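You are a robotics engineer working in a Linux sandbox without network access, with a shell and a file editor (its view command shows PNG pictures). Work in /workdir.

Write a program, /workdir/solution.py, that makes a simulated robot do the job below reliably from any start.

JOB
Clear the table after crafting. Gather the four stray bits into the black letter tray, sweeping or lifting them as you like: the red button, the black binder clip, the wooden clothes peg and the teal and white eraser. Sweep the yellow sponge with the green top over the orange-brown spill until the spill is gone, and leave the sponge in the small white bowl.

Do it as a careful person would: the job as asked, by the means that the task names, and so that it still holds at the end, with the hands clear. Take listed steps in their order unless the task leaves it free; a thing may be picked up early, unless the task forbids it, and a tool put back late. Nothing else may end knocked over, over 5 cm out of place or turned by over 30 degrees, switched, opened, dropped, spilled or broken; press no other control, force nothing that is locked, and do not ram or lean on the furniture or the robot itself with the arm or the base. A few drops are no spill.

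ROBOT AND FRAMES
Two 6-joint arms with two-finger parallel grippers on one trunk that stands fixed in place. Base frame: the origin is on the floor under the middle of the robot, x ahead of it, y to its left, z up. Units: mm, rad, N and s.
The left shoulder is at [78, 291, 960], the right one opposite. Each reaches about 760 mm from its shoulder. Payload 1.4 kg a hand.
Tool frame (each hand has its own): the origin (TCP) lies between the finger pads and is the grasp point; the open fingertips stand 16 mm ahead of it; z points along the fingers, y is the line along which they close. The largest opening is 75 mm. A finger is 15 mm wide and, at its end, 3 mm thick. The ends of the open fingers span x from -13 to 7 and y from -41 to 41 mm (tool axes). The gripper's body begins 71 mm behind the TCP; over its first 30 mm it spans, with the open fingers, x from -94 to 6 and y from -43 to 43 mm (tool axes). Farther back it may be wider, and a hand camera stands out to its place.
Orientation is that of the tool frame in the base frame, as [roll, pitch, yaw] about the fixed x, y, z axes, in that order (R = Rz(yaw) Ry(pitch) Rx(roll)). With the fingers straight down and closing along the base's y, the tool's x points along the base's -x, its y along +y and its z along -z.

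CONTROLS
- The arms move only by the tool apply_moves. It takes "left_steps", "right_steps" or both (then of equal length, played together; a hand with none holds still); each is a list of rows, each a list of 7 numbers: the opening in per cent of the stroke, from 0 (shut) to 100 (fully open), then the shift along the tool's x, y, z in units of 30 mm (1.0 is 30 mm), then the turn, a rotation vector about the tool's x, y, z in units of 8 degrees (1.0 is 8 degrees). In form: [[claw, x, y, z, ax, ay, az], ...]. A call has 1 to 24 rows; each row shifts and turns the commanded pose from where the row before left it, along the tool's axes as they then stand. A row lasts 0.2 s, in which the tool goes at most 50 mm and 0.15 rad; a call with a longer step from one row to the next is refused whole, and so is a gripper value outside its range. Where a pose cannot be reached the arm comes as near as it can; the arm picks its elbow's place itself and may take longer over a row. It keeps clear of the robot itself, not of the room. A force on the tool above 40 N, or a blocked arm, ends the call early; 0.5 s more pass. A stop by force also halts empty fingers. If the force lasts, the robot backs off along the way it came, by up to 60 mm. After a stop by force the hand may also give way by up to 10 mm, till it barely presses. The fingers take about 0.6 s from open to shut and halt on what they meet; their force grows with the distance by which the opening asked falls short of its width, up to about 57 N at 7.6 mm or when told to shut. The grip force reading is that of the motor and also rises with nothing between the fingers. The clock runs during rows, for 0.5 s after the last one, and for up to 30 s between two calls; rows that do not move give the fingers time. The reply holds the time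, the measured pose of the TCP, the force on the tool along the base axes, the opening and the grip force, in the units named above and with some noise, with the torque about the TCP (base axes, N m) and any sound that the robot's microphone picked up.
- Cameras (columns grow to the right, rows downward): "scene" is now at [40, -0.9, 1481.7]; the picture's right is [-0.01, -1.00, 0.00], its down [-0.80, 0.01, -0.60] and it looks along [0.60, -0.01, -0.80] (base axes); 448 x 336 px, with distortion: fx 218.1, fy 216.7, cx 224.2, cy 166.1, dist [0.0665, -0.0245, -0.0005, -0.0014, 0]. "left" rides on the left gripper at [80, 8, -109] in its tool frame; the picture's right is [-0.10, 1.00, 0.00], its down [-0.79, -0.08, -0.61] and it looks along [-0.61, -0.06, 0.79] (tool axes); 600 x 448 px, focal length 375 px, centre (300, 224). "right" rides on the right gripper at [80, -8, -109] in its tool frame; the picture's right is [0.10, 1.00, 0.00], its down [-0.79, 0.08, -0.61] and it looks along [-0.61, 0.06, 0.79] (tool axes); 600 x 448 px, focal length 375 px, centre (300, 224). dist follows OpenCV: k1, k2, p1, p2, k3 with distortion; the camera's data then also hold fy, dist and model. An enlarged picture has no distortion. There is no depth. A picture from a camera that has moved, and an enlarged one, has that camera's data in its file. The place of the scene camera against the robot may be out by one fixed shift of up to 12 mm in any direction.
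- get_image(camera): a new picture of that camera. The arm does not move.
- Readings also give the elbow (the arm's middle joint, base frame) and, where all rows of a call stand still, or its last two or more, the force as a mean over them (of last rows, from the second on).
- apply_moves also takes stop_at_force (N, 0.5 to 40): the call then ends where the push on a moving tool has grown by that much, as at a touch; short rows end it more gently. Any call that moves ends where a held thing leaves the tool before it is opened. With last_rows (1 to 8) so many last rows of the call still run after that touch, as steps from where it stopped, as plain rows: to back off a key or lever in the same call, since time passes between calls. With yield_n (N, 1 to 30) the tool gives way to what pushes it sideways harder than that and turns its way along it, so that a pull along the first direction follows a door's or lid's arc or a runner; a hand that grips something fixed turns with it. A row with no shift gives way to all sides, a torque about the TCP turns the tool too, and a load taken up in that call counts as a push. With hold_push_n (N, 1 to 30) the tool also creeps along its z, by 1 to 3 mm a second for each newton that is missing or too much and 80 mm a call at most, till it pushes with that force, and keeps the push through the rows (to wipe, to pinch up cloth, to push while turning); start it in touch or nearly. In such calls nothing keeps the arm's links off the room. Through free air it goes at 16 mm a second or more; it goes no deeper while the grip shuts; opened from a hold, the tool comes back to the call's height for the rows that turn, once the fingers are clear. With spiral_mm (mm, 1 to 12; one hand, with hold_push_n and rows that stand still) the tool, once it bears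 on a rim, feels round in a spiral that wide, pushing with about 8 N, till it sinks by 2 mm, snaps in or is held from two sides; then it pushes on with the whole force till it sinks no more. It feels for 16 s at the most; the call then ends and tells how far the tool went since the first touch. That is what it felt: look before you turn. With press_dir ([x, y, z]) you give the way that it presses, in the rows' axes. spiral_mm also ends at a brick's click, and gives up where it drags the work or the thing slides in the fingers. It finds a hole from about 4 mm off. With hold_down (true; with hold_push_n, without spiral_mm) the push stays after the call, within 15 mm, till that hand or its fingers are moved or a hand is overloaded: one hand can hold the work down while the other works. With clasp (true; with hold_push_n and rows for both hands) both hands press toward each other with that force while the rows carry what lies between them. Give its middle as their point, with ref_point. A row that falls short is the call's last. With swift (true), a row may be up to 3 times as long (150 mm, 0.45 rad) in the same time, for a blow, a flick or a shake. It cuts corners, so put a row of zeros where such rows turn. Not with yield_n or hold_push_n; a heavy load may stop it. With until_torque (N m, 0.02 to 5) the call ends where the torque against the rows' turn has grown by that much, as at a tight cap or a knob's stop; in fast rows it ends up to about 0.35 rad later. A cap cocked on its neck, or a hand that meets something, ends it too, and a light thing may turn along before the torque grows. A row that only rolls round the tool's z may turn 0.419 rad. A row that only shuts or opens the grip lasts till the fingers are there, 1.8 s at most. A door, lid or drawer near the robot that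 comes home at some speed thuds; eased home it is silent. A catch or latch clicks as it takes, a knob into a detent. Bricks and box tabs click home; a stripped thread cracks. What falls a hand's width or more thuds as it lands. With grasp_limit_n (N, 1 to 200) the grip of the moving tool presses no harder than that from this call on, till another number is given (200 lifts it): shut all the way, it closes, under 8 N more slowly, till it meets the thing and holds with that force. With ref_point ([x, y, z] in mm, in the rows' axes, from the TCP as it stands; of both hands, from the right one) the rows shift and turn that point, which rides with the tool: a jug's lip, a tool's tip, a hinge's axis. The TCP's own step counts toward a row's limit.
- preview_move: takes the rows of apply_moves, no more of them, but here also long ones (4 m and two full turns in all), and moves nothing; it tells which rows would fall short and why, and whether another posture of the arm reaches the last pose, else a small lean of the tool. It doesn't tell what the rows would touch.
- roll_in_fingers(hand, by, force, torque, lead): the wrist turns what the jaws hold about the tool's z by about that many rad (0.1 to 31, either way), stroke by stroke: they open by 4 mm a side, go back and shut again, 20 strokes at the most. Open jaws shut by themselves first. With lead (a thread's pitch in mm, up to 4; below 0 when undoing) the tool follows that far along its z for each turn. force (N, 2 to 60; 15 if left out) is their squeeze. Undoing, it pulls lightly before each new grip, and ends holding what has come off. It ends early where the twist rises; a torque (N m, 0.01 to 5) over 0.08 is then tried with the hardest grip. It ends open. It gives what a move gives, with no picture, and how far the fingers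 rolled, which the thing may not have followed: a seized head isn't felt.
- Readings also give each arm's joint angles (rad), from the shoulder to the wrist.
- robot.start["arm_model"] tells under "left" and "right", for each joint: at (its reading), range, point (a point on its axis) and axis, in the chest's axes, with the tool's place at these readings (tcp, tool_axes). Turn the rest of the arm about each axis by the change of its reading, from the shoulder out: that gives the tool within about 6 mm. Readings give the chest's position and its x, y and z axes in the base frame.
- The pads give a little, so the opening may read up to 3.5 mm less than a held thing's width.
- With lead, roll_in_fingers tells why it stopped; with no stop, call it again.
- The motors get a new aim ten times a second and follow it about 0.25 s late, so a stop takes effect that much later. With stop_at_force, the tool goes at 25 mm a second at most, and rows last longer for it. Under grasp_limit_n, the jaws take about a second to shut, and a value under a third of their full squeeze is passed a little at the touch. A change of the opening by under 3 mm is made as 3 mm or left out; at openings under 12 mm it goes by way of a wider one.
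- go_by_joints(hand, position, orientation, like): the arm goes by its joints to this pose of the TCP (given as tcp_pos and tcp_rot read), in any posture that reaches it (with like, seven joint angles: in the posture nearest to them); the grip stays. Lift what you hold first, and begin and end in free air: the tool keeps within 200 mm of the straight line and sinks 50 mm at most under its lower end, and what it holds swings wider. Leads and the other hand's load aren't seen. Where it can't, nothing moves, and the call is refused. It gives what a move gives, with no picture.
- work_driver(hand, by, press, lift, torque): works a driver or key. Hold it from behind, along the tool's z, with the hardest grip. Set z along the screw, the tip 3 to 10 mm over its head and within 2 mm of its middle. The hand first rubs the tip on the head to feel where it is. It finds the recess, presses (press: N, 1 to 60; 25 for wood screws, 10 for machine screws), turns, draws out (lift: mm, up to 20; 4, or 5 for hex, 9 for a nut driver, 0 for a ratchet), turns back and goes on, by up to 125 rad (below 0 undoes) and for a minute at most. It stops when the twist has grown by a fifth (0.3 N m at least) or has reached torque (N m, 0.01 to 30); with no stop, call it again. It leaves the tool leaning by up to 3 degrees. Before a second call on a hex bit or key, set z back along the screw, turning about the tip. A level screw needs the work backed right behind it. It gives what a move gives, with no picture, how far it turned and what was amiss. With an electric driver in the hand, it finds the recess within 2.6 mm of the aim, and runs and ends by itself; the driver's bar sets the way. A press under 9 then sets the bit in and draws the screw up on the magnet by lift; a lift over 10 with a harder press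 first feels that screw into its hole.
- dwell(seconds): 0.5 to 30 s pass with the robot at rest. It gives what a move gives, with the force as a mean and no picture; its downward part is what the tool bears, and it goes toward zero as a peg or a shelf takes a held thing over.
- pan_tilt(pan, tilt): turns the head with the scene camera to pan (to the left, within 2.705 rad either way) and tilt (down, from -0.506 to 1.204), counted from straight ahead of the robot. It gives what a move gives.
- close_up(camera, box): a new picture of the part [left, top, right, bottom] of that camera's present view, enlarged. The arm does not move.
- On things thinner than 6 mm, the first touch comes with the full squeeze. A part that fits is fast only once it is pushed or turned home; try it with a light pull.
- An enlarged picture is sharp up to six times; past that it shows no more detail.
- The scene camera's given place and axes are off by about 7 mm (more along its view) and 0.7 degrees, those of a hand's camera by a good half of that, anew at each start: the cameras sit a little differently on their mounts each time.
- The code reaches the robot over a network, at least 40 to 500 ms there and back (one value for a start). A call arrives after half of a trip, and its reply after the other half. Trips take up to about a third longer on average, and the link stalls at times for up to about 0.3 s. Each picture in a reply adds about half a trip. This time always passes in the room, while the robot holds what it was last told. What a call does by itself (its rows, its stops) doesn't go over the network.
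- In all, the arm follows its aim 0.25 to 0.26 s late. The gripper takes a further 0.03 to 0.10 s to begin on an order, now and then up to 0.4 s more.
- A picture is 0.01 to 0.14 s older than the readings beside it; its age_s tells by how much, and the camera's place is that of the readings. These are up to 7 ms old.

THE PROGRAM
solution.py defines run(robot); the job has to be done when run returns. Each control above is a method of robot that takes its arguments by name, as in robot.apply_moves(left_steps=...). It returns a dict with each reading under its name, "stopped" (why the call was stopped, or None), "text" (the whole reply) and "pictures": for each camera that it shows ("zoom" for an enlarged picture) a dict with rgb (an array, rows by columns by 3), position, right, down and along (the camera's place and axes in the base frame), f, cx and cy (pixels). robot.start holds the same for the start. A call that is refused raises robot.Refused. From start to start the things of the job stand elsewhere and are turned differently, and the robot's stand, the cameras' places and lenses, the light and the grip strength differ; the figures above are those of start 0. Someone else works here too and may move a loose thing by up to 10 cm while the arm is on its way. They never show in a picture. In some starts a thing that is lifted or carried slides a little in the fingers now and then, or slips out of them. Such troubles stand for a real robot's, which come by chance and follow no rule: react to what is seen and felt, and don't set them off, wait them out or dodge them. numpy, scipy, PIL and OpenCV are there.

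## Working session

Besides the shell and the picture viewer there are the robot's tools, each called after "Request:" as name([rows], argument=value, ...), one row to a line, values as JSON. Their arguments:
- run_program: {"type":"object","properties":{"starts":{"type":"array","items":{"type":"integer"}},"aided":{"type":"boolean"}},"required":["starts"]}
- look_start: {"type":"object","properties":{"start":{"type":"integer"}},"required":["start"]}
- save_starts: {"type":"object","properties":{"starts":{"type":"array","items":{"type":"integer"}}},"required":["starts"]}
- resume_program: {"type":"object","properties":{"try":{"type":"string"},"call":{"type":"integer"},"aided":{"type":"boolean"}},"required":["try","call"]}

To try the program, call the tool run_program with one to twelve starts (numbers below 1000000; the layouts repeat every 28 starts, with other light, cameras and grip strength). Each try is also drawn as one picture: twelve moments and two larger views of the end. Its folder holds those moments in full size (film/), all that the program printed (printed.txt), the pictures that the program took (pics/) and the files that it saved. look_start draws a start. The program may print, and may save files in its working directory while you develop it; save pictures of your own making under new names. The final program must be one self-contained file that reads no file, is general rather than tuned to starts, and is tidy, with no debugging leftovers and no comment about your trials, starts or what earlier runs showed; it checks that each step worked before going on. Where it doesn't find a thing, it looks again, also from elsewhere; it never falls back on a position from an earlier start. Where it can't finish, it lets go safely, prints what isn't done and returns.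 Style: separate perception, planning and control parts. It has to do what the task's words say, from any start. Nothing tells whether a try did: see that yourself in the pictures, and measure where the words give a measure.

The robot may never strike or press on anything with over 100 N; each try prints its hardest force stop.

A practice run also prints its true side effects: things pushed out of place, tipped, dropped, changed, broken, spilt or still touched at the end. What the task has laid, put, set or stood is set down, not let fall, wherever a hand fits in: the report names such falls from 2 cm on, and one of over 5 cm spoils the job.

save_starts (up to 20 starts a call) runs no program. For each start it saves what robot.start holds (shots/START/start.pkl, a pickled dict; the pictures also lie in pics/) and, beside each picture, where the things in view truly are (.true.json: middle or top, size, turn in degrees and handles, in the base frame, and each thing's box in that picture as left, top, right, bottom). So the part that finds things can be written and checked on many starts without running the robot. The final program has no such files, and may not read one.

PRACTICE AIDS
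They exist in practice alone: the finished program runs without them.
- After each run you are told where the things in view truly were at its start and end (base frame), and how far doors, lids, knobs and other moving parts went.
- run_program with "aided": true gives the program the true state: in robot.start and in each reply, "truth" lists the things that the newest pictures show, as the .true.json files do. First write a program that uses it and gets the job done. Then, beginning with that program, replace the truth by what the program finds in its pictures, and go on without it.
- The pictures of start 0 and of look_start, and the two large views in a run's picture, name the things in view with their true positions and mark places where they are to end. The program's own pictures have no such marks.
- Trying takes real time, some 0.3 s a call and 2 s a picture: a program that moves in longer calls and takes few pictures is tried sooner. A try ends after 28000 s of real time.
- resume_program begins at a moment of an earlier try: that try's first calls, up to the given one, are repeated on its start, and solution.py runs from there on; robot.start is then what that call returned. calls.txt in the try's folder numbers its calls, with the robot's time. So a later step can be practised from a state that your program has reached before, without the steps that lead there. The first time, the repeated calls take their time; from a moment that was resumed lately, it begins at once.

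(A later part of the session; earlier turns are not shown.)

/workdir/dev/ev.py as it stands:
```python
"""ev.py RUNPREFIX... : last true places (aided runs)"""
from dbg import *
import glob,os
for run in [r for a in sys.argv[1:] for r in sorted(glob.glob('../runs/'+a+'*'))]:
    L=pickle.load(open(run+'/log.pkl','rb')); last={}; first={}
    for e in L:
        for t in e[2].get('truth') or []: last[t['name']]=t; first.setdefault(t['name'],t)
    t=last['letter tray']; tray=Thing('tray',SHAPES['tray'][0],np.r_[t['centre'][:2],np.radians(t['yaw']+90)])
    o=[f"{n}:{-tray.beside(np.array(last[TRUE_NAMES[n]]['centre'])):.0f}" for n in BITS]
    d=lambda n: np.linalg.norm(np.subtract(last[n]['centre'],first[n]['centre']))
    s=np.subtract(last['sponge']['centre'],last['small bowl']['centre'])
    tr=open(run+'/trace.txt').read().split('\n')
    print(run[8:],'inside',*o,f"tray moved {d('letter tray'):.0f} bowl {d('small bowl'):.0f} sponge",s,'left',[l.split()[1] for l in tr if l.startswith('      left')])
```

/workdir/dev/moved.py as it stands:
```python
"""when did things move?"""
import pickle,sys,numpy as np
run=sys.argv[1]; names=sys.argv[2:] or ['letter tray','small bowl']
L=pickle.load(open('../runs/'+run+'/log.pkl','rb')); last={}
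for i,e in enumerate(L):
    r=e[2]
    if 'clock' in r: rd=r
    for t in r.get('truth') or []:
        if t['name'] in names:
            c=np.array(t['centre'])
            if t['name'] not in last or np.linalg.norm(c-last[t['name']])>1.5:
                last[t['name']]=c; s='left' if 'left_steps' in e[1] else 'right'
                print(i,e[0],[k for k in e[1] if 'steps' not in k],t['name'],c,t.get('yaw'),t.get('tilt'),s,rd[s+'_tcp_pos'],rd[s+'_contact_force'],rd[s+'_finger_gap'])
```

```bash
cd /workdir; ls; ls dev; cat runs/044_start185/trace.txt | head -150
```

```text
dev
pics
runs
shots
solution.py
start0
__pycache__
audit.py
build.sh
dbg.py
driver_solution.py
dump.py
ed.py
err.py
ev.py
final.py
final_v1.py
fit1.py
fit2.py
fk.py
h_left.png
h_right.png
lag.py
m0.png
m1.png
m2.png
m2.py
mont.py
moved.py
o1.txt
o2.txt
p1_base.py
p2_see.py
p3_plan.py
p4_move.py
p5_job.py
pics.py
plan.txt
probe_self.py
ps.pkl
resid.py
s4.pkl
show.py
sol.py
stress.py
t1.py
t_bowl.py
t_cal.py
t_clip.py
t_crop.py
t_damp.py
t_damp2.py
t_damp3.py
t_flip.py
t_g2.py
t_glint.py
t_intray.py
t_jump.py
t_over.py
t_pert.py
t_plan.py
t_plan2.py
t_r166.py
t_r25.py
t_r7.py
t_r9.py
t_reg.py
t_rel.py
t_rem.py
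t_room.py
t_rooms.py
t_see.py
t_self.py
t_self2.py
t_short.py
t_slip.py
t_spill.py
t_tight.py
t_tilt.py
t_tip.py
t_top.py
t_tray.py
t_tray2.py
t_tray3.py
t_up.py
t_walls.py
t_wet.py
tab.py
tips.py
v.png
v1.png
v1.py
v2.png
v4.png
v_era.png
x_bowl.py
x_shove.py
xlib.py
[4] calibrate []
[4] survey []
      {'tray': [504.0, 33.0], 'bowl': [565.0, -238.0], 'button': [408.0, 185.0], 'clip': [421.0, 289.0], 'peg': [554.0, 238.0], 'eraser': [460.0, 347.0], 'sponge': [438.0, -348.0]} in tray [] False
  open_to t=42.1 tipz 94.9  F [-4.6, 0.9, -0.2] gap 75.0 grip 0.2 
  touch_down t=51.0 tipz 5.0  F [1.6, 0.0, 4.7] gap 75.0 grip 0.0 
[33] survey []
      {'tray': [503.0, -55.0], 'bowl': [567.0, -244.0], 'button': [409.0, 178.0], 'clip': [422.0, 281.0], 'peg': [554.0, 231.0], 'eraser': [460.0, 339.0], 'sponge': [440.0, -353.0]} in tray [] False
[36] calibrate []
[36] survey []
      {'tray': [501.0, -54.0], 'bowl': [567.0, -244.0], 'button': [409.0, 178.0], 'clip': [422.0, 281.0], 'peg': [554.0, 231.0], 'eraser': [460.0, 339.0], 'sponge': [440.0, -353.0]} in tray [] False
  open_to t=99.8 tipz 97.9  F [-2.4, 1.0, 1.1] gap 75.0 grip 0.1 
  touch_down t=110.3 tipz -5.9  F [-0.2, -0.8, 4.6] gap 75.0 grip 0.1 
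[68] survey []
      {'tray': [508.0, -52.0], 'bowl': [573.0, -241.0], 'button': [413.0, 180.0], 'clip': [426.0, 283.0], 'peg': [558.0, 233.0], 'eraser': [464.0, 341.0], 'sponge': [446.0, -351.0]} in tray [] False
[71] survey []
      {'tray': [508.0, -52.0], 'bowl': [573.0, -241.0], 'button': [413.0, 180.0], 'clip': [426.0, 283.0], 'peg': [558.0, 233.0], 'eraser': [464.0, 341.0], 'sponge': [446.0, -351.0]} in tray [] False
[74] gather ['button']
[74] make_room ['button']
  open_to t=126.5 tipz 100.7  F [1.1, 0.1, 1.6] gap 40.0 grip 0.2 
  settle t=129.7 tipz 14.3 err(tool) [ 0.7  0.1 -0.2] rot [ 0.1  0.3 -0. ] F [-6.0, 1.0, 1.8] gap 40.0 grip 0.1 
  touch_down t=134.0 tipz 2.3  F [-1.4, -1.1, 5.4] gap 40.0 grip 0.3 
  shut t=137.1 tipz 1.6  F [-0.9, 0.8, 5.9] gap 20.7 grip 15.9 
  touch_down t=162.0 tipz 4.6  F [3.5, -3.0, 5.0] gap 20.7 grip 15.9 
  open_to t=168.3 tipz 6.0  F [-3.9, 3.5, 0.0] gap 34.5 grip 0.1 
[103] gather ['clip']
[103] make_room ['clip']
  open_to t=180.5 tipz 96.5  F [2.2, 0.1, 0.1] gap 47.5 grip 0.0 
  settle t=186.1 tipz 35.2 err(tool) [-0.7 -0.7 -0.1] rot [-0.1  0.2 -0.2] F [-1.9, 1.0, 2.4] gap 47.5 grip 0.1 
  touch_down t=191.7 tipz 1.2  F [-0.8, -0.5, 4.7] gap 47.5 grip 0.0 
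  shut t=195.1 tipz 1.3  F [-0.6, -0.5, 3.4] gap 23.5 grip 6.9 
  touch_down t=211.6 tipz 5.0  F [2.7, -1.7, 4.8] gap 23.5 grip 7.1 
  open_to t=217.3 tipz 5.5  F [2.8, -1.9, 0.7] gap 37.6 grip 0.1 
[134] gather ['peg']
[134] make_room ['peg']
  open_to t=227.3 tipz 95.4  F [1.4, 0.1, 1.8] gap 37.6 grip 0.1 
  settle t=235.2 tipz 19.0 err(tool) [ 0.  -0.3  0.9] rot [ 0.3  0.1 -0.3] F [-1.9, 0.5, 0.9] gap 37.6 grip 0.0 
  touch_down t=239.7 tipz -1.0  F [0.4, 0.2, 5.0] gap 37.6 grip 0.1 
  shut t=243.5 tipz -1.5  F [-6.3, 0.7, 4.2] gap 12.8 grip 15.8 
  touch_down t=259.8 tipz 3.9  F [-2.6, 1.8, 4.2] gap 12.8 grip 16.5 
  open_to t=265.4 tipz 5.0  F [6.2, -5.3, 0.6] gap 26.6 grip 0.0 
[165] gather ['eraser']
[165] make_room ['eraser']
  open_to t=273.9 tipz 96.1  F [1.9, 0.1, -1.4] gap 45.8 grip 0.0 
  settle t=279.7 tipz 22.4 err(tool) [-0.8 -0.1 -0.4] rot [ 0.4 -0.  -0.1] F [0.6, 0.9, 2.6] gap 45.8 grip 0.0 
  touch_down t=284.5 tipz 0.6  F [-1.6, -1.1, 5.6] gap 45.8 grip 0.0 
  shut t=288.0 tipz 0.5  F [-1.3, 0.5, 5.1] gap 21.6 grip 15.6 
  touch_down t=318.7 tipz 5.0  F [-1.2, 0.6, 4.0] gap 21.6 grip 16.0 
  open_to t=325.4 tipz 8.4  F [-3.3, 2.6, 1.1] gap 35.4 grip 0.0 
[199] survey []
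      {'tray': [508.0, -53.0], 'bowl': [573.0, -241.0], 'sponge': [446.0, -351.0]} in tray ['button', 'clip', 'peg', 'eraser'] False
[202] use_sponge []
  open_to t=341.5 tipz 100.2  F [-6.0, -1.4, 0.1] gap 75.0 grip 0.0 
[212] survey []
      {'tray': [497.0, 21.0], 'bowl': [573.0, -241.0], 'sponge': [446.0, -351.0]} in tray ['button', 'clip', 'peg', 'eraser'] False
  open_to t=368.7 tipz 110.5  F [-1.2, 0.1, 1.2] gap 75.0 grip 0.0 
  settle t=375.8 tipz 41.3 err(tool) [-0.3  0.1  0.6] rot [-0.1 -0.  -0.1] F [-2.4, 0.1, 1.5] gap 75.0 grip 0.0 
  shut t=381.3 tipz 7.6  F [-2.7, -0.8, 1.4] gap 49.7 grip 6.3 
[227] wipe []
  touch_down t=403.3 tipz 9.1  F [-0.4, 0.6, 3.7] gap 49.7 grip 5.9 
  touch_down t=419.9 tipz 8.6  F [0.3, -0.7, 3.9] gap 49.7 grip 5.6 
  touch_down t=436.9 tipz 8.8  F [-1.1, -0.1, 4.2] gap 49.7 grip 6.2 
  touch_down t=454.0 tipz 8.5  F [-0.3, 1.1, 2.9] gap 49.7 grip 6.8 
  touch_down t=470.9 tipz 8.3  F [0.6, -1.0, 3.3] gap 49.7 grip 5.6 
  touch_down t=488.2 tipz 8.9  F [-0.2, -0.4, 3.6] gap 49.7 grip 5.3 
[299] check_spill []
      left 404
[304] wipe []
  touch_down t=521.4 tipz 9.8  F [0.1, -0.3, 3.3] gap 49.7 grip 6.1 
  touch_down t=541.2 tipz 8.2  F [0.4, -0.4, 3.7] gap 49.7 grip 5.8 
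  touch_down t=561.3 tipz 7.4  F [0.5, -0.4, 4.1] gap 49.7 grip 6.7 
  touch_down t=580.6 tipz 8.4  F [0.4, 0.1, 3.4] gap 49.7 grip 6.3 
  touch_down t=600.7 tipz 7.5  F [0.2, 0.2, 4.6] gap 49.7 grip 6.0 
  touch_down t=619.5 tipz 8.5  F [-0.2, 0.0, 4.3] gap 49.7 grip 6.4 
[381] check_spill []
      left 0
[385] put_in_bowl []
  settle t=641.4 tipz 73.5 err(tool) [ 0.2  0.  -0.2] rot [ 0.   0.1 -0.2] F [-4.6, -1.7, 1.4] gap 49.7 grip 5.7 
  touch_down t=648.3 tipz 32.9  F [-1.7, -0.7, 2.6] gap 49.7 grip 6.2 
  open_to t=649.2 tipz 31.9  F [-0.2, -0.3, 1.3] gap 74.8 grip 0.1 
  shut t=657.1 tipz 109.0  F [-0.3, 1.0, -0.2] gap 25.7 grip 0.1 
  open_to t=658.1 tipz 108.8  F [-1.4, -0.3, -1.5] gap 75.0 grip 0.1 
[400] survey []
      {'tray': [498.0, 21.0], 'bowl': [573.0, -241.0], 'sponge': [574.0, -234.0]} in tray ['button', 'clip', 'peg', 'eraser'] True
  open_to t=669.9 tipz 97.7  F [-5.4, 2.0, 0.2] gap 75.0 grip 0.1 
[413] survey []
      {'tray': [492.0, -34.0], 'bowl': [572.0, -242.0], 'sponge': [574.0, -234.0]} in tray ['button', 'clip', 'peg', 'eraser'] True
```

```bash
cd /workdir/dev; python3 ev.py 044; python3 moved.py 044_start185; cat ../runs/044_start185/printed.txt | tail -50
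```

```text
044_start171 inside button:70 clip:96 peg:68 eraser:53 tray moved 0 bowl 0 sponge [ 7.  3. 26.] left ['0']
044_start174 inside button:56 clip:47 peg:63 eraser:66 tray moved 1 bowl 0 sponge [ 8.  0. 26.] left ['0']
044_start175 inside button:67 clip:86 peg:67 eraser:69 tray moved 0 bowl 0 sponge [ 9. -3. 26.] left ['0']
044_start178 inside button:69 clip:50 peg:91 eraser:54 tray moved 0 bowl 0 sponge [ 3. -7. 26.] left ['0']
044_start184 inside button:85 clip:79 peg:69 eraser:54 tray moved 1 bowl 0 sponge [ 5. -5. 26.] left ['97', '0']
044_start185 inside button:53 clip:57 peg:91 eraser:79 tray moved 65 bowl 0 sponge [ 6.  4. 26.] left ['404', '0']
044_start188 inside button:82 clip:75 peg:69 eraser:73 tray moved 2 bowl 0 sponge [ 7.  1. 26.] left ['0']
044_start192 inside button:63 clip:52 peg:66 eraser:64 tray moved 0 bowl 7 sponge [ 8.  5. 26.] left ['371', '0']
044_start194 inside button:43 clip:73 peg:71 eraser:77 tray moved 20 bowl 88 sponge [ 0. -8. 26.] left ['0']
044_start199 inside button:72 clip:62 peg:62 eraser:68 tray moved 12 bowl 0 sponge [ 5. -6. 26.] left ['0']
044_start222 inside button:41 clip:71 peg:67 eraser:76 tray moved 20 bowl 0 sponge [ 0. -8. 26.] left ['0']
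044_start250 inside button:43 clip:69 peg:71 eraser:75 tray moved 2 bowl 0 sponge [ 0. -8. 26.] left ['0']
0 start [] letter tray [516.  38. 792.] 84.0 0 right [252.9, -103.8, 1016.5] [0.8, -0.4, -0.6] 75.0
0 start [] small bowl [ 580. -231.  783.] -6.0 0 right [252.9, -103.8, 1016.5] [0.8, -0.4, -0.6] 75.0
15 apply_moves [] letter tray [515. -44. 792.] 85.0 0 left [414.9, 180.6, 869.4] [-0.5, 0.5, -0.5] 75.0
207 apply_moves [] letter tray [507.  22. 792.] 94.0 0 right [507.4, -102.0, 811.3] [-2.5, -2.0, 1.1] 75.0
208 apply_moves [] letter tray [505.  29. 792.] 94.0 0 right [506.8, -94.6, 811.7] [0.1, -1.8, 0.6] 75.0
408 apply_moves [] letter tray [500. -22. 792.] 87.0 0 left [493.6, 92.2, 808.5] [-5.7, 3.3, 1.1] 75.0
409 apply_moves [] letter tray [499. -25. 792.] 86.0 0 left [494.0, 87.9, 809.3] [-5.8, 3.9, 1.2] 75.0
```

```bash
cd /workdir/dev; wc -l p*.py; cat p5_job.py
```

```text
  287 p1_base.py
  608 p2_see.py
  315 p3_plan.py
  192 p4_move.py
  451 p5_job.py
   17 pics.py
   17 probe_self.py
 1887 total


# ======================================================================================
# Job
# ======================================================================================


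class Job:
    TRIES = 5
    LANDMARKS = ("button", "peg", "eraser", "sponge", "bowl")
    CALIBRATION_VIEWS = ((1.2, 300.0), (-1.2, 300.0), (0.0, 240.0), (1.2, 240.0), (-1.2, 240.0), (0.0, 330.0))
    MOST_ASIDE = 35.0               # what has been shoved farther is shoved back in the end
    ROOM_TO_WIPE = (26.0, 50.0)     # around the spill: less than the first never does, the second always

    def __init__(self, robot):
        readings = dict(robot.start)
        self.observer = Observer(robot.start)
        self.calibration, self.things = self.observer.calibration, self.observer.things
        self.arms = {side: Arm(robot, readings, side, self.calibration.arms[side]) for side in SIDES}
        self.cameras = Cameras(robot, readings, self.arms, self.calibration)
        self.gathered = {}          # the bits in the tray, with their places where these are known
        self.spill = None           # the points that the spill covered at first
        self.stain = None           # those that are still to be wiped
        self.stowed = False
        self.shoved = {"tray": np.zeros(3), "bowl": np.zeros(3)}       # by the robot itself
        self.grasp = None           # the last one
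        self.search_swivels = cycle((0.0, 0.9, -0.9))

    def do(self):
        self.park_both()
        for arm in self.arms.values():
            self.persist(self.calibrate, arm)
        self.calibration.settled = True
        self.survey()
        for _ in range(2):
            self.gather_bits()
            if not (self.wiped and self.stowed):
                self.persist(self.use_sponge)
        for name in self.shoved:
            self.persist(self.shove_back, name)

    @property
    def wiped(self):
        return self.spill is not None and len(self.stain) == 0

    def undone(self):
        parts = {f"the {name} is not in the tray": name in self.gathered for name in BITS}
        parts.update({"the spill is not gone": self.wiped, "the sponge is not in the bowl": self.stowed})
        return [part for part, done in parts.items() if not done]

    def persist(self, step, *arguments):
        return any(self.attempt(step, *arguments) for _ in range(self.TRIES))

    def attempt(self, step, *arguments):
        """Tries a step once. After a setback, foreseen or not, it frees the hands and looks at the table afresh."""
        try:
            step(*arguments)
            return True
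        except Exception as setback:
            print(f"Setback: {setback}.")
        self.free_hands()
        self.survey()
        return False

    # ---- moving about ----

    def arm_for(self, point):
        return self.arms["left" if point[1] > 0.0 else "right"]

    def lift_clear(self, arm):
        """Raises the hand till its fingertips, and what they hold, can pass over the tray."""
        arm.rise_to(hovering(arm.pose)[0][2])

    def travel(self, arm, pose):
        """Takes one hand to a pose, high over everything and with the other arm out of the way."""
        for other in self.arms.values():
            if other is not arm:
                self.park(other)
        self.lift_clear(arm)
        arm.go(pose)

    def park(self, arm):
        pose = parking_pose(arm.side)
        if arm.off(pose) > 60.0:
            self.lift_clear(arm)
            arm.go(pose)

    def park_both(self):
        for arm in self.arms.values():
            with suppress(Setback):
                self.park(arm)

    def free_hands(self):
        for arm in self.arms.values():
            for remedy in (self.put_back, self.let_go):
                with suppress(Setback):
                    remedy(arm)
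        self.park_both()

    def put_back(self, arm):
        if arm.holds:
            self.travel(arm, hovering(self.grasp.pose))
            height = self.grasp.pose[0][2]
            arm.touch_down(2.0, height, height - 10.0)

    def let_go(self, arm):
        if 3.0 < arm.gap < arm.opened - 2.0:
            arm.open_to(arm.opened)
        self.lift_clear(arm)
        if arm.gap < STROKE - 2.0:
            arm.open_to(STROKE)

    # ---- looking ----

    def survey(self):
        """Looks over the whole table from the head and brings all that is known up to date."""
        view = self.cameras.from_head(WORK_AREA, tiles=3)
        self.observer.note_table(view)
        study = self.observer.study(view)
        sightings = self.observer.note(study, ["bowl"])
        if not sightings and not self.observer.follow(study, "bowl"):
            self.things.pop("bowl", None)
        self.stowed = "bowl" in self.things and study.sponge_in(self.things["bowl"])
        for name in (*BITS, "sponge"):
            if not (name in self.gathered and study.in_tray(name)):
                sightings.update(self.observer.note(study, [name]))
            if name in sightings:
                self.gathered.pop(name, None)
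            else:
                self.things.pop(name, None)
                self.notice_in_tray(study, name)
        self.notice_spill(study)
        return sightings

    def notice_in_tray(self, study, name):
        if name in BITS and study.in_tray(name):
            self.gathered.setdefault(name, None)
            return True
        return False

    def notice_spill(self, study):
        if self.spill is None:
            self.spill = self.stain = study.find_spill(self.things.values())
        return self.spill is not None

    def look_at(self, arm, point, swivel, distance):
        """A study of a point through the hand's camera, or None if the arm cannot look there."""
        pose = plan_view(arm.kinematics, point, swivel, distance)
        if pose is None:
            return None
        self.travel(arm, pose)
        return self.observer.study(self.cameras.from_hand(arm.side))

    def search(self, name, notice):
        """Takes the hands' cameras over the table till `notice` finds what it is after in a study."""
        swivel = next(self.search_swivels)
        for arm in self.arms.values():
            for point in search_points(arm.side):
                study = self.look_at(arm, point, swivel, 330.0)
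                if study and notice(study):
                    return
        raise Setback(f"the {name} is nowhere to be seen")

    def locate(self, name):
        """Searches for a thing that the head has not seen."""
        if name not in self.things:
            self.search(name, lambda study: self.observer.note(study, [name], 18) or self.notice_in_tray(study, name))

    def calibrate(self, arm):
        """Shows the things on the arm's side to its camera from many sides, and fits the arm's errors."""
        before = self.survey()
        marks = {name: Landmark(replace(sighting.thing), [sighting]) for name, sighting in before.items()
                 if name in self.LANDMARKS and self.arm_for(sighting.thing.foot) is arm}
        if not marks:
            raise Setback(f"there is nothing for the {arm.side} hand to take its bearings from")
        self.calibration.start_over(arm.side, list(marks.values()))
        for mark, (swivel, distance) in zip(cycle(marks.values()), self.CALIBRATION_VIEWS):
            study = self.look_at(arm, mark.thing.foot, swivel, distance)
            if study:
                self.observer.note_bearings(study, marks)
        self.feel_table(arm, np.mean([mark.thing.foot for mark in marks.values()], axis=0))
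        self.park(arm)
        after = self.survey()
        for name in marks:
            if name not in after or after[name].shift_from(before[name]) > 3.0:
                raise Setback(f"the {name} has been moved")

    def feel_table(self, arm, near):
        """Touches the bare table near a point, which tells its height better than pictures do."""
        pose = plan_touch(arm.kinematics, self.observer.bare_spots, near, self.obstacles())
        if pose is None:
            return
        self.travel(arm, hovering(pose))
        arm.open_to(STROKE)
        self.observer.note_bearings(self.observer.study(self.cameras.from_hand(arm.side)), {})
        height = pose[0][2]
        if abs(arm.touch_down(2.0, height, height - 22.0) - height) > 20.0:
            raise Setback("the table is not felt where it is seen")
        self.calibration.note_touch(arm.side, arm.joints)

    # ---- taking and carrying things ----

    def obstacles(self, *apart_from):
        return [thing for name, thing in self.things.items() if name not in apart_from]

    def grasp_for(self, name, like=None):
        thing = self.things[name]
        arm = self.arm_for(thing.foot).kinematics
        obstacles = self.obstacles(name, "bowl" if thing.floor > TABLE_Z else None)
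        goals = (tray_goals(arm, self.things.get("tray")) if name in BITS
                 else sponge_goals(arm, self.stain, self.things.get("bowl")))
        return plan_grasp(arm, thing, obstacles, self.observer.table_edge, like, goals)

    def shift_seen(self, arm, name):
        """Looks with the hand's camera; returns how far the thing lies from where it was thought to be."""
        before = self.things[name]
        study = self.observer.study(self.cameras.from_hand(arm.side))
        self.observer.refine(study, [bit for bit in BITS if bit in self.things and bit != name])
        if not self.observer.note(study, [name]) and not study.hides(before):
            raise Setback(f"the {name} is not where it was seen")
        shift = np.linalg.norm(self.things[name].foot - before.foot)
        if before.sure and not self.things[name].sure and shift < 15.0:
            self.things[name], shift = before, 0.0
        return shift

    def approach(self, arm, name):
        """Brings the open hand just above a thing, following it if it has been moved."""
        grasp, looked_from = self.grasp_for(name), None
        for _ in range(7):
            if grasp is None or self.arm_for(grasp.thing.foot) is not arm:
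                raise Setback(f"there is no way to take the {name}")
            if looked_from is not None and grasp.is_like(looked_from):
                if np.linalg.norm((arm.pose[0] - grasp.pose[0])[:2]) > 12.0:
                    self.travel(arm, hovering(grasp.pose))
                arm.settle(raised(grasp.pose, grasp.thing.shape.size[2] - GRIPS[name].tips + 10.0))
                if self.shift_seen(arm, name) < 3.0:
                    return grasp
            else:
                self.travel(arm, plan_hover(arm.kinematics, grasp))
                arm.open_to(grasp.opening)
                self.shift_seen(arm, name)
            grasp, looked_from = self.grasp_for(name, like=grasp.pose[1]), grasp
        raise Setback(f"the {name} does not stay in one place")

    def take(self, name, leeway=0.0):
        """Grips a thing and lifts it; returns the arm and the grasp as it came about.

        The fingertips may come to rest `leeway` above the height at which the table is expected.
        """
        arm, grip = self.arm_for(self.things[name].foot), GRIPS[name]
        self.grasp = grasp = self.approach(arm, name)
        height = grasp.pose[0][2]
        if grip.tips:
            arm.go(grasp.pose, pace=10.0, within=4.0)
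        elif arm.touch_down(2.0, height, height - 10.0) > height + leeway:
            self.feel_table(arm, grasp.thing.foot)
            raise Setback(f"a finger has landed on top of something at the {name}")
        if not arm.shut(grip) and arm.gap > grip.widest:      # a fingertip may have caught on the table's edge
            arm.open_to(grasp.opening)
            arm.ease_up(3.0)
            arm.shut(grip)
        if not arm.holds:
            raise Setback(f"the fingers have missed the {name}")
        grasp.pose, grasp.opening = arm.pose, arm.gap + LET_GO
        arm.slide(plan_lift(arm.kinematics, grasp, self.obstacles(name), self.observer.table_edge), 15.0)
        self.lift_clear(arm)
        return arm, grasp

    def release(self, arm):
        """Lets go of a bit that has touched down. The hand first takes its weight off, so that it drags nothing."""
        arm.ease_up(1.5)
        arm.open_to(arm.gap + LET_GO)
        self.lift_clear(arm)

    def carry_over(self, arm, name, plan):
        """Brings a held thing just above its planned pose in the tray or the bowl, following these if they move."""
        confirmed = False
        for _ in range(4):
            pose = plan()
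            if pose is None:
                raise Setback(f"the {name} is out of reach")
            if name == "bowl":
                self.travel(arm, raised(pose, OVER_BOWL))
                arm.settle(raised(pose, OVER_BOWL / 2))
            else:
                self.travel(arm, hovering(pose))
            if confirmed or self.look_again(name)[1] < 12.0:
                return pose
            self.hold_aside(arm)        # since the arm hides much, a clear look has the last word
            self.things[name], shift = self.look_again(name)
            confirmed = shift < 12.0
        raise Setback(f"the {name} does not stay in one place")

    def hold_aside(self, arm):
        self.travel(arm, plan_aside(arm.kinematics, self.grasp, self.observer.table_edge) or parking_pose(arm.side))

    def look_again(self, name):
        """The tray or the bowl as the head sees it now, and how far that is from its last place."""
        before = self.things[name]
        seen = self.observer.study(self.cameras.from_head(around(before, 110.0))).follow(before)
        return (seen, np.linalg.norm(seen.foot - before.foot)) if seen else (before, np.inf)

    def shove(self, name, way, distance):
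        """Slides the tray or the bowl along the table, if an arm can."""
        self.locate(name)
        thing = self.things[name]
        arm = self.arm_for(thing.foot - way * thing.shape.size[1])
        poses = plan_shove(arm.kinematics, thing, way, distance)
        if poses is None:
            return
        self.travel(arm, hovering(poses[0]))
        arm.open_to(STROKE)
        for pose in poses:
            arm.go(pose, pace=8.0, within=4.0)
        self.park(arm)
        self.survey()
        self.locate(name)
        shift = self.things[name].foot - thing.foot
        self.shoved[name] += shift if np.linalg.norm(shift) < distance + 20.0 else way * distance

    def shove_back(self, name):
        distance = np.linalg.norm(self.shoved[name])
        if distance > self.MOST_ASIDE:
            self.shove(name, -self.shoved[name] / distance, distance - 10.0)

    # ---- the bits ----

    def gather_bits(self):
        """Gathers the bits, those with most room around them first, till the head sees none left."""
        tries = dict.fromkeys(BITS, 0)

        def effort(name):
            grasp = self.grasp_for(name) if name in self.things else None
            return tries[name], -min(grasp.room, 8.0) if grasp else np.inf

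        while left := [name for name in BITS if name not in self.gathered and tries[name] < self.TRIES]:
            name = min(left, key=effort)
            tries[name] += 1
            if self.attempt(self.gather, name, min(4.0 + 3.0 * tries[name], 13.0)) and len(left) == 1:
                self.park_both()
                self.survey()

    def gather(self, name, margin):
        """Puts one bit in the tray; the margin is what the fingers are allowed for errors, beside and below them."""
        self.locate("tray")
        self.locate(name)
        self.make_room(name, margin)
        if name in self.gathered:
            return
        arm, grasp = self.take(name, margin)
        others = list(filter(None, self.gathered.values()))
        pose = self.carry_over(arm, "tray", lambda: plan_tray_place(arm.kinematics, grasp, self.things["tray"], others))
        height = pose[0][2]
        if arm.touch_down(2.0, height, height - 12.0) > height + 15.0:
            raise Setback("something is in the way above the tray's floor")
        self.gathered[name] = grasp.thing_at(pose)
        del self.things[name]
        self.release(arm)

    def make_room(self, name, least_room):
        """Slides the tray aside, a little at a time, while a bit lies too close to its wall for the fingers."""
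        for _ in range(2):
            if name in self.gathered or np.linalg.norm(self.shoved["tray"]) > self.MOST_ASIDE:
                return
            thing, tray, grasp = self.things[name], self.things["tray"], self.grasp_for(name)
            roomy = grasp.room_from([tray]) > least_room if grasp else tray.beside(thing.foot) > 30.0
            if roomy:
                return
            self.shove("tray", tray.way_from(thing.foot), 15.0)
            self.locate(name)

    # ---- the sponge ----

    def use_sponge(self):
        if self.spill is None:
            self.search("spill", self.notice_spill)
        for _ in range(3):
            for name in ("tray", "bowl", "sponge"):
                self.locate(name)
            if self.wiped or self.lay_spill_free():
                break
        arm, grasp = self.take("sponge")
        for _ in range(4):
            strokes = None if self.wiped else self.strokes_for(grasp)
            if strokes is None:
                break
            self.wipe(arm, strokes)
            self.check_spill(arm)
        if self.stain is self.spill:
            raise Setback("there is no room to wipe the spill")
        self.put_in_bowl(arm, grasp)

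    def strokes_for(self, grasp):
        arm = self.arm_for(grasp.thing.foot).kinematics
        return plan_strokes(arm, grasp, self.stain, self.obstacles("sponge"), self.observer.table_edge)

    def lay_spill_free(self):
        """True if there is room to wipe; otherwise it slides the tray or the bowl away from the spill."""
        room, name = min((self.things[name].beside(self.stain).min(), name) for name in self.shoved)
        least, ample = self.ROOM_TO_WIPE
        if room > ample or (room > least and (grasp := self.grasp_for("sponge")) and self.strokes_for(grasp)):
            return True
        self.shove(name, self.things[name].way_from(self.spill.mean(axis=0)), max(ample - room, 15.0))
        return False

    def wipe(self, arm, strokes):
        self.travel(arm, hovering(strokes[0][0]))
        for start, end in strokes * 2:
            arm.go(raised(start, SKIM), pace=25.0, within=6.0)
            if arm.touch_down(1.0, start[0][2], start[0][2] - 6.0) > start[0][2] + 32.0:
                raise Setback("the sponge has landed on top of something")
            arm.slide(end[0] - start[0], 10.0, **arm.pressing(1.0))
            arm.rise_to(end[0][2] + SKIM)
        arm.go(raised(strokes[-1][0], SKIM), pace=25.0)

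    def check_spill(self, arm):
        """Holds the sponge aside and sees from the head what is left of the spill."""
        self.hold_aside(arm)
        stain = self.observer.study(self.cameras.from_head(bounds(self.spill, 70.0))).remains(self.spill)
        if stain is None:
            raise Setback("the spill's place cannot be seen")
        self.stain = stain

    def put_in_bowl(self, arm, grasp):
        others = self.obstacles("sponge", "bowl")
        pose = self.carry_over(arm, "bowl", lambda: plan_bowl_place(arm.kinematics, grasp, self.things["bowl"], others))
        height = pose[0][2]
        for _ in range(3):
            if arm.touch_down(1.0, height, height - 1.0) > height + 12.0:
                raise Setback("the sponge does not go into the bowl")
            arm.open_to(STROKE)
            arm.draw_up(30.0)
            arm.rise_to(height + OVER_BOWL)
            if not arm.shut(GRIPS["sponge"]):       # it has not come up with the open fingers
                arm.open_to(STROKE)
                break
        self.park(arm)
        self.survey()
        if not self.stowed:
            raise Setback("the sponge has not settled in the bowl")


def run(robot):
    job = Job(robot)
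    try:
        job.do()
    except Exception as trouble:
        print(f"Giving up: {trouble}.")
    job.free_hands()
    for part in job.undone():
        print(f"Not done: {part}.")
```

```bash
cd /workdir/dev; cat driver_solution.py; cat dbg.py; cat x_shove.py; ls ../runs/044_start185; ls ../runs | tail -40
```

```text
import sys; sys.path.insert(0,'/workdir/dev'); import dbg
def run(robot): dbg.full(robot)
"""development wrappers: record every reply, print positions"""
import sys,pickle,time; sys.path.insert(0,'/workdir/dev')
import importlib, sol; importlib.reload(sol)
from sol import *
np.set_printoptions(precision=1,suppress=True,linewidth=170)
class Rec:
    def __init__(s,robot): s._r=robot; s.start=robot.start; s.Refused=robot.Refused; s.log=[('start',{},robot.start)]
    def __getattr__(s,n):
        def f(**kw):
            r=getattr(s._r,n)(**kw); s.log.append((n,kw,r)); return r
        return f
    def save(s): pickle.dump(s.log,open('log.pkl','wb'))
def tipz(arm): return placed(tip_corners(arm.gap),arm.pose)[:,2].min()-TABLE_Z
def show(arm,tag,target=None):
    r=arm.readings; p,R=arm.pose
    e='' if target is None else f"err(tool) {target[1].T@(p-target[0])} rot {np.degrees(turn_vector(target[1].T@R))}"
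    print(f"{tag} t={r['clock']} tipz {tipz(arm):.1f} {e} F {r[arm.side+'_contact_force']} gap {arm.gap} grip {r[arm.side+'_grip_force']} {r['stopped'] or ''}")
def trace(names=('settle','touch_down','shut','open_to')):
    """prints the arm's state after these Arm methods"""
    for n in names:
        def wrapd(f,n=n):
            def g(self,*a,**k):
                r=f(self,*a,**k); show(self,'  '+n,a[0] if n in('settle','go') else None); return r
            return g
        setattr(Arm,n,wrapd(getattr(Arm,n)))
class EndOfLog(BaseException): pass
class Replay:
    """feeds a logged run back to the program"""
    class Refused(Exception): pass
    def __init__(s,run,stop=10**9): s.log=pickle.load(open(run+'/log.pkl','rb')); s.start=s.log[0][2]; s.k=0; s.stop=stop
    def __getattr__(s,n):
        def f(**kw):
            s.k+=1
            if s.k>=min(len(s.log),s.stop) or s.log[s.k][0]!=n: raise EndOfLog(s.k,n)
            return s.log[s.k][2]
        return f
class Hybrid:
    """replays a logged run up to call k, then goes on with the real (resumed) robot"""
    def __init__(s,robot,run,k): s._r=robot; s.Refused=robot.Refused; s.old=pickle.load(open('/workdir/runs/'+run+'/log.pkl','rb'))[:k+1]; s.start=s.old[0][2]; s.n=0
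    def __getattr__(s,n):
        def f(**kw):
            s.n+=1
            if s.n<len(s.old):
                assert s.old[s.n][0]==n,(s.n,n,s.old[s.n][0]); return s.old[s.n][2]
            return getattr(s._r,n)(**kw)
        return f
def true(reply,name):
    return next(([round(v) for v in t['centre']] for t in reply.get('truth') or [] if t['name']==name),None)
def full(robot,patch=None,out='.'):
    """runs the real program, with a trace to trace.txt and the log to log.pkl"""
    import contextlib,builtins
    rec=Rec(robot); f=open(out+'/trace.txt','w')
    def quiet(fn):
        def g(*a,**k):
            with contextlib.redirect_stdout(f): return fn(*a,**k)
        return g
    global show
    show=quiet(show); trace(('settle','touch_down','shut','open_to'))
    import traceback
    def loud(*a):
        if sys.exc_info()[0] not in (None,Setback): builtins.print(traceback.format_exc())
        builtins.print(f'[{len(rec.log)-1}]',*a); builtins.print(f'[{len(rec.log)-1}]',*a,file=f)
    sol.print=loud
    for n in ('calibrate','gather','make_room','use_sponge','wipe','check_spill','put_in_bowl','survey','search'):
        def w(fn,n=n):
            def g(self,*a):
                builtins.print(f'[{len(rec.log)-1}]',n,[x for x in a if isinstance(x,str)],file=f); r=fn(self,*a)
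                if n=='survey': builtins.print('     ',{k:np.round(v.place[:2]).tolist() for k,v in self.things.items()},'in tray',list(self.gathered),self.stowed,file=f)
                if n=='check_spill': builtins.print('      left',len(self.stain),file=f)
                return r
            return g
        setattr(Job,n,w(getattr(Job,n)))
    views={}; old=Observer.study
    def study(self,view):
        st=old(self,view); k=len(rec.log)-1; tray=self.things.get('tray')
        truth=next((e[2]['truth'] for e in rec.log[::-1] if e[2].get('truth')),None)
        views[k]=dict(k=k,view={**vars(view),'missing':None,'rgb':cv2.imencode('.png',np.round(view.rgb).astype(np.uint8))[1]},camera=(st.position,st.axes),edge=self.table_edge,
                      blind=np.packbits(st.blind),tray=None if tray is None else tray.place.copy(),slack=st.slack,truth=truth,things={n:t.place.copy() for n,t in self.things.items()})
        return st
    Observer.study=study
    if patch: patch(rec)
    try: sol.run(rec)
    finally:
        f.close(); pickle.dump(views,open(out+'/views.pkl','wb'))
        if out=='.': rec.save()
def load_views(run): return pickle.load(open(run+'/views.pkl','rb'))
def restudy(v):
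    rgb=cv2.imdecode(v['view']['rgb'],1); h,w=rgb.shape[:2]; view=View(**{**v['view'],'rgb':rgb,'missing':np.zeros((h,w),bool)})
    tray=None if v['tray'] is None else Thing('tray',SHAPES['tray'][0],v['tray'])
    return Study(view,v['camera'],v['edge'],cv2.morphologyEx(np.unpackbits(v['blind'])[:h*w].reshape(h,w),cv2.MORPH_OPEN,np.ones((11,11)))>0,tray,v['slack'])
TRUE_NAMES={'button':'button','clip':'binder clip','peg':'clothes peg','eraser':'eraser','sponge':'sponge','bowl':'small bowl','tray':'letter tray'}
"""the robot itself plays the colleague: puts the tray or the bowl onto the spill, then does the sponge's part"""
from dbg import *
def shove_test(robot,name,dist):
    def do(self):
        self.park_both()
        for arm in self.arms.values(): self.persist(self.calibrate,arm)
        self.calibration.settled=True; self.survey()
        t=self.things[name]; sol.print('before',t.place,'gap',t.beside(self.spill).min())
        self.shove(name,-t.way_from(self.spill.mean(axis=0)),dist(t.beside(self.spill).min())); self.shoved[name]*=0
        t=self.things[name]; sol.print('moved',t.place,'gap',t.beside(self.spill).min())
        old=self.wipe
        def wipe(*a):
            t=self.things[name]; sol.print('wiping',t.place,'gap',t.beside(self.spill).min(),self.shoved); old(*a)
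        self.wipe=wipe
        for _ in range(2):
            if not (self.wiped and self.stowed): self.persist(self.use_sponge)
        for n in self.shoved: self.persist(self.shove_back,n)
        sol.print('end',self.things[name].place)
        self.gathered=dict.fromkeys(BITS)
    Job.do=do
    full(robot)
calls.txt
film
film.png
log.pkl
pics
printed.txt
solution.py
trace.txt
views.pkl
038_start122
038_start123
039_start124
039_start125
039_start126
039_start127
039_start128
039_start129
039_start130
039_start131
039_start132
039_start133
039_start134
039_start135
041_start115
042_start115
043_start143
043_start148
043_start149
043_start152
043_start154
043_start158
043_start161
043_start163
043_start164
043_start165
043_start166
043_start167
044_start171
044_start174
044_start175
044_start178
044_start184
044_start185
044_start188
044_start192
044_start194
044_start199
044_start222
044_start250
```

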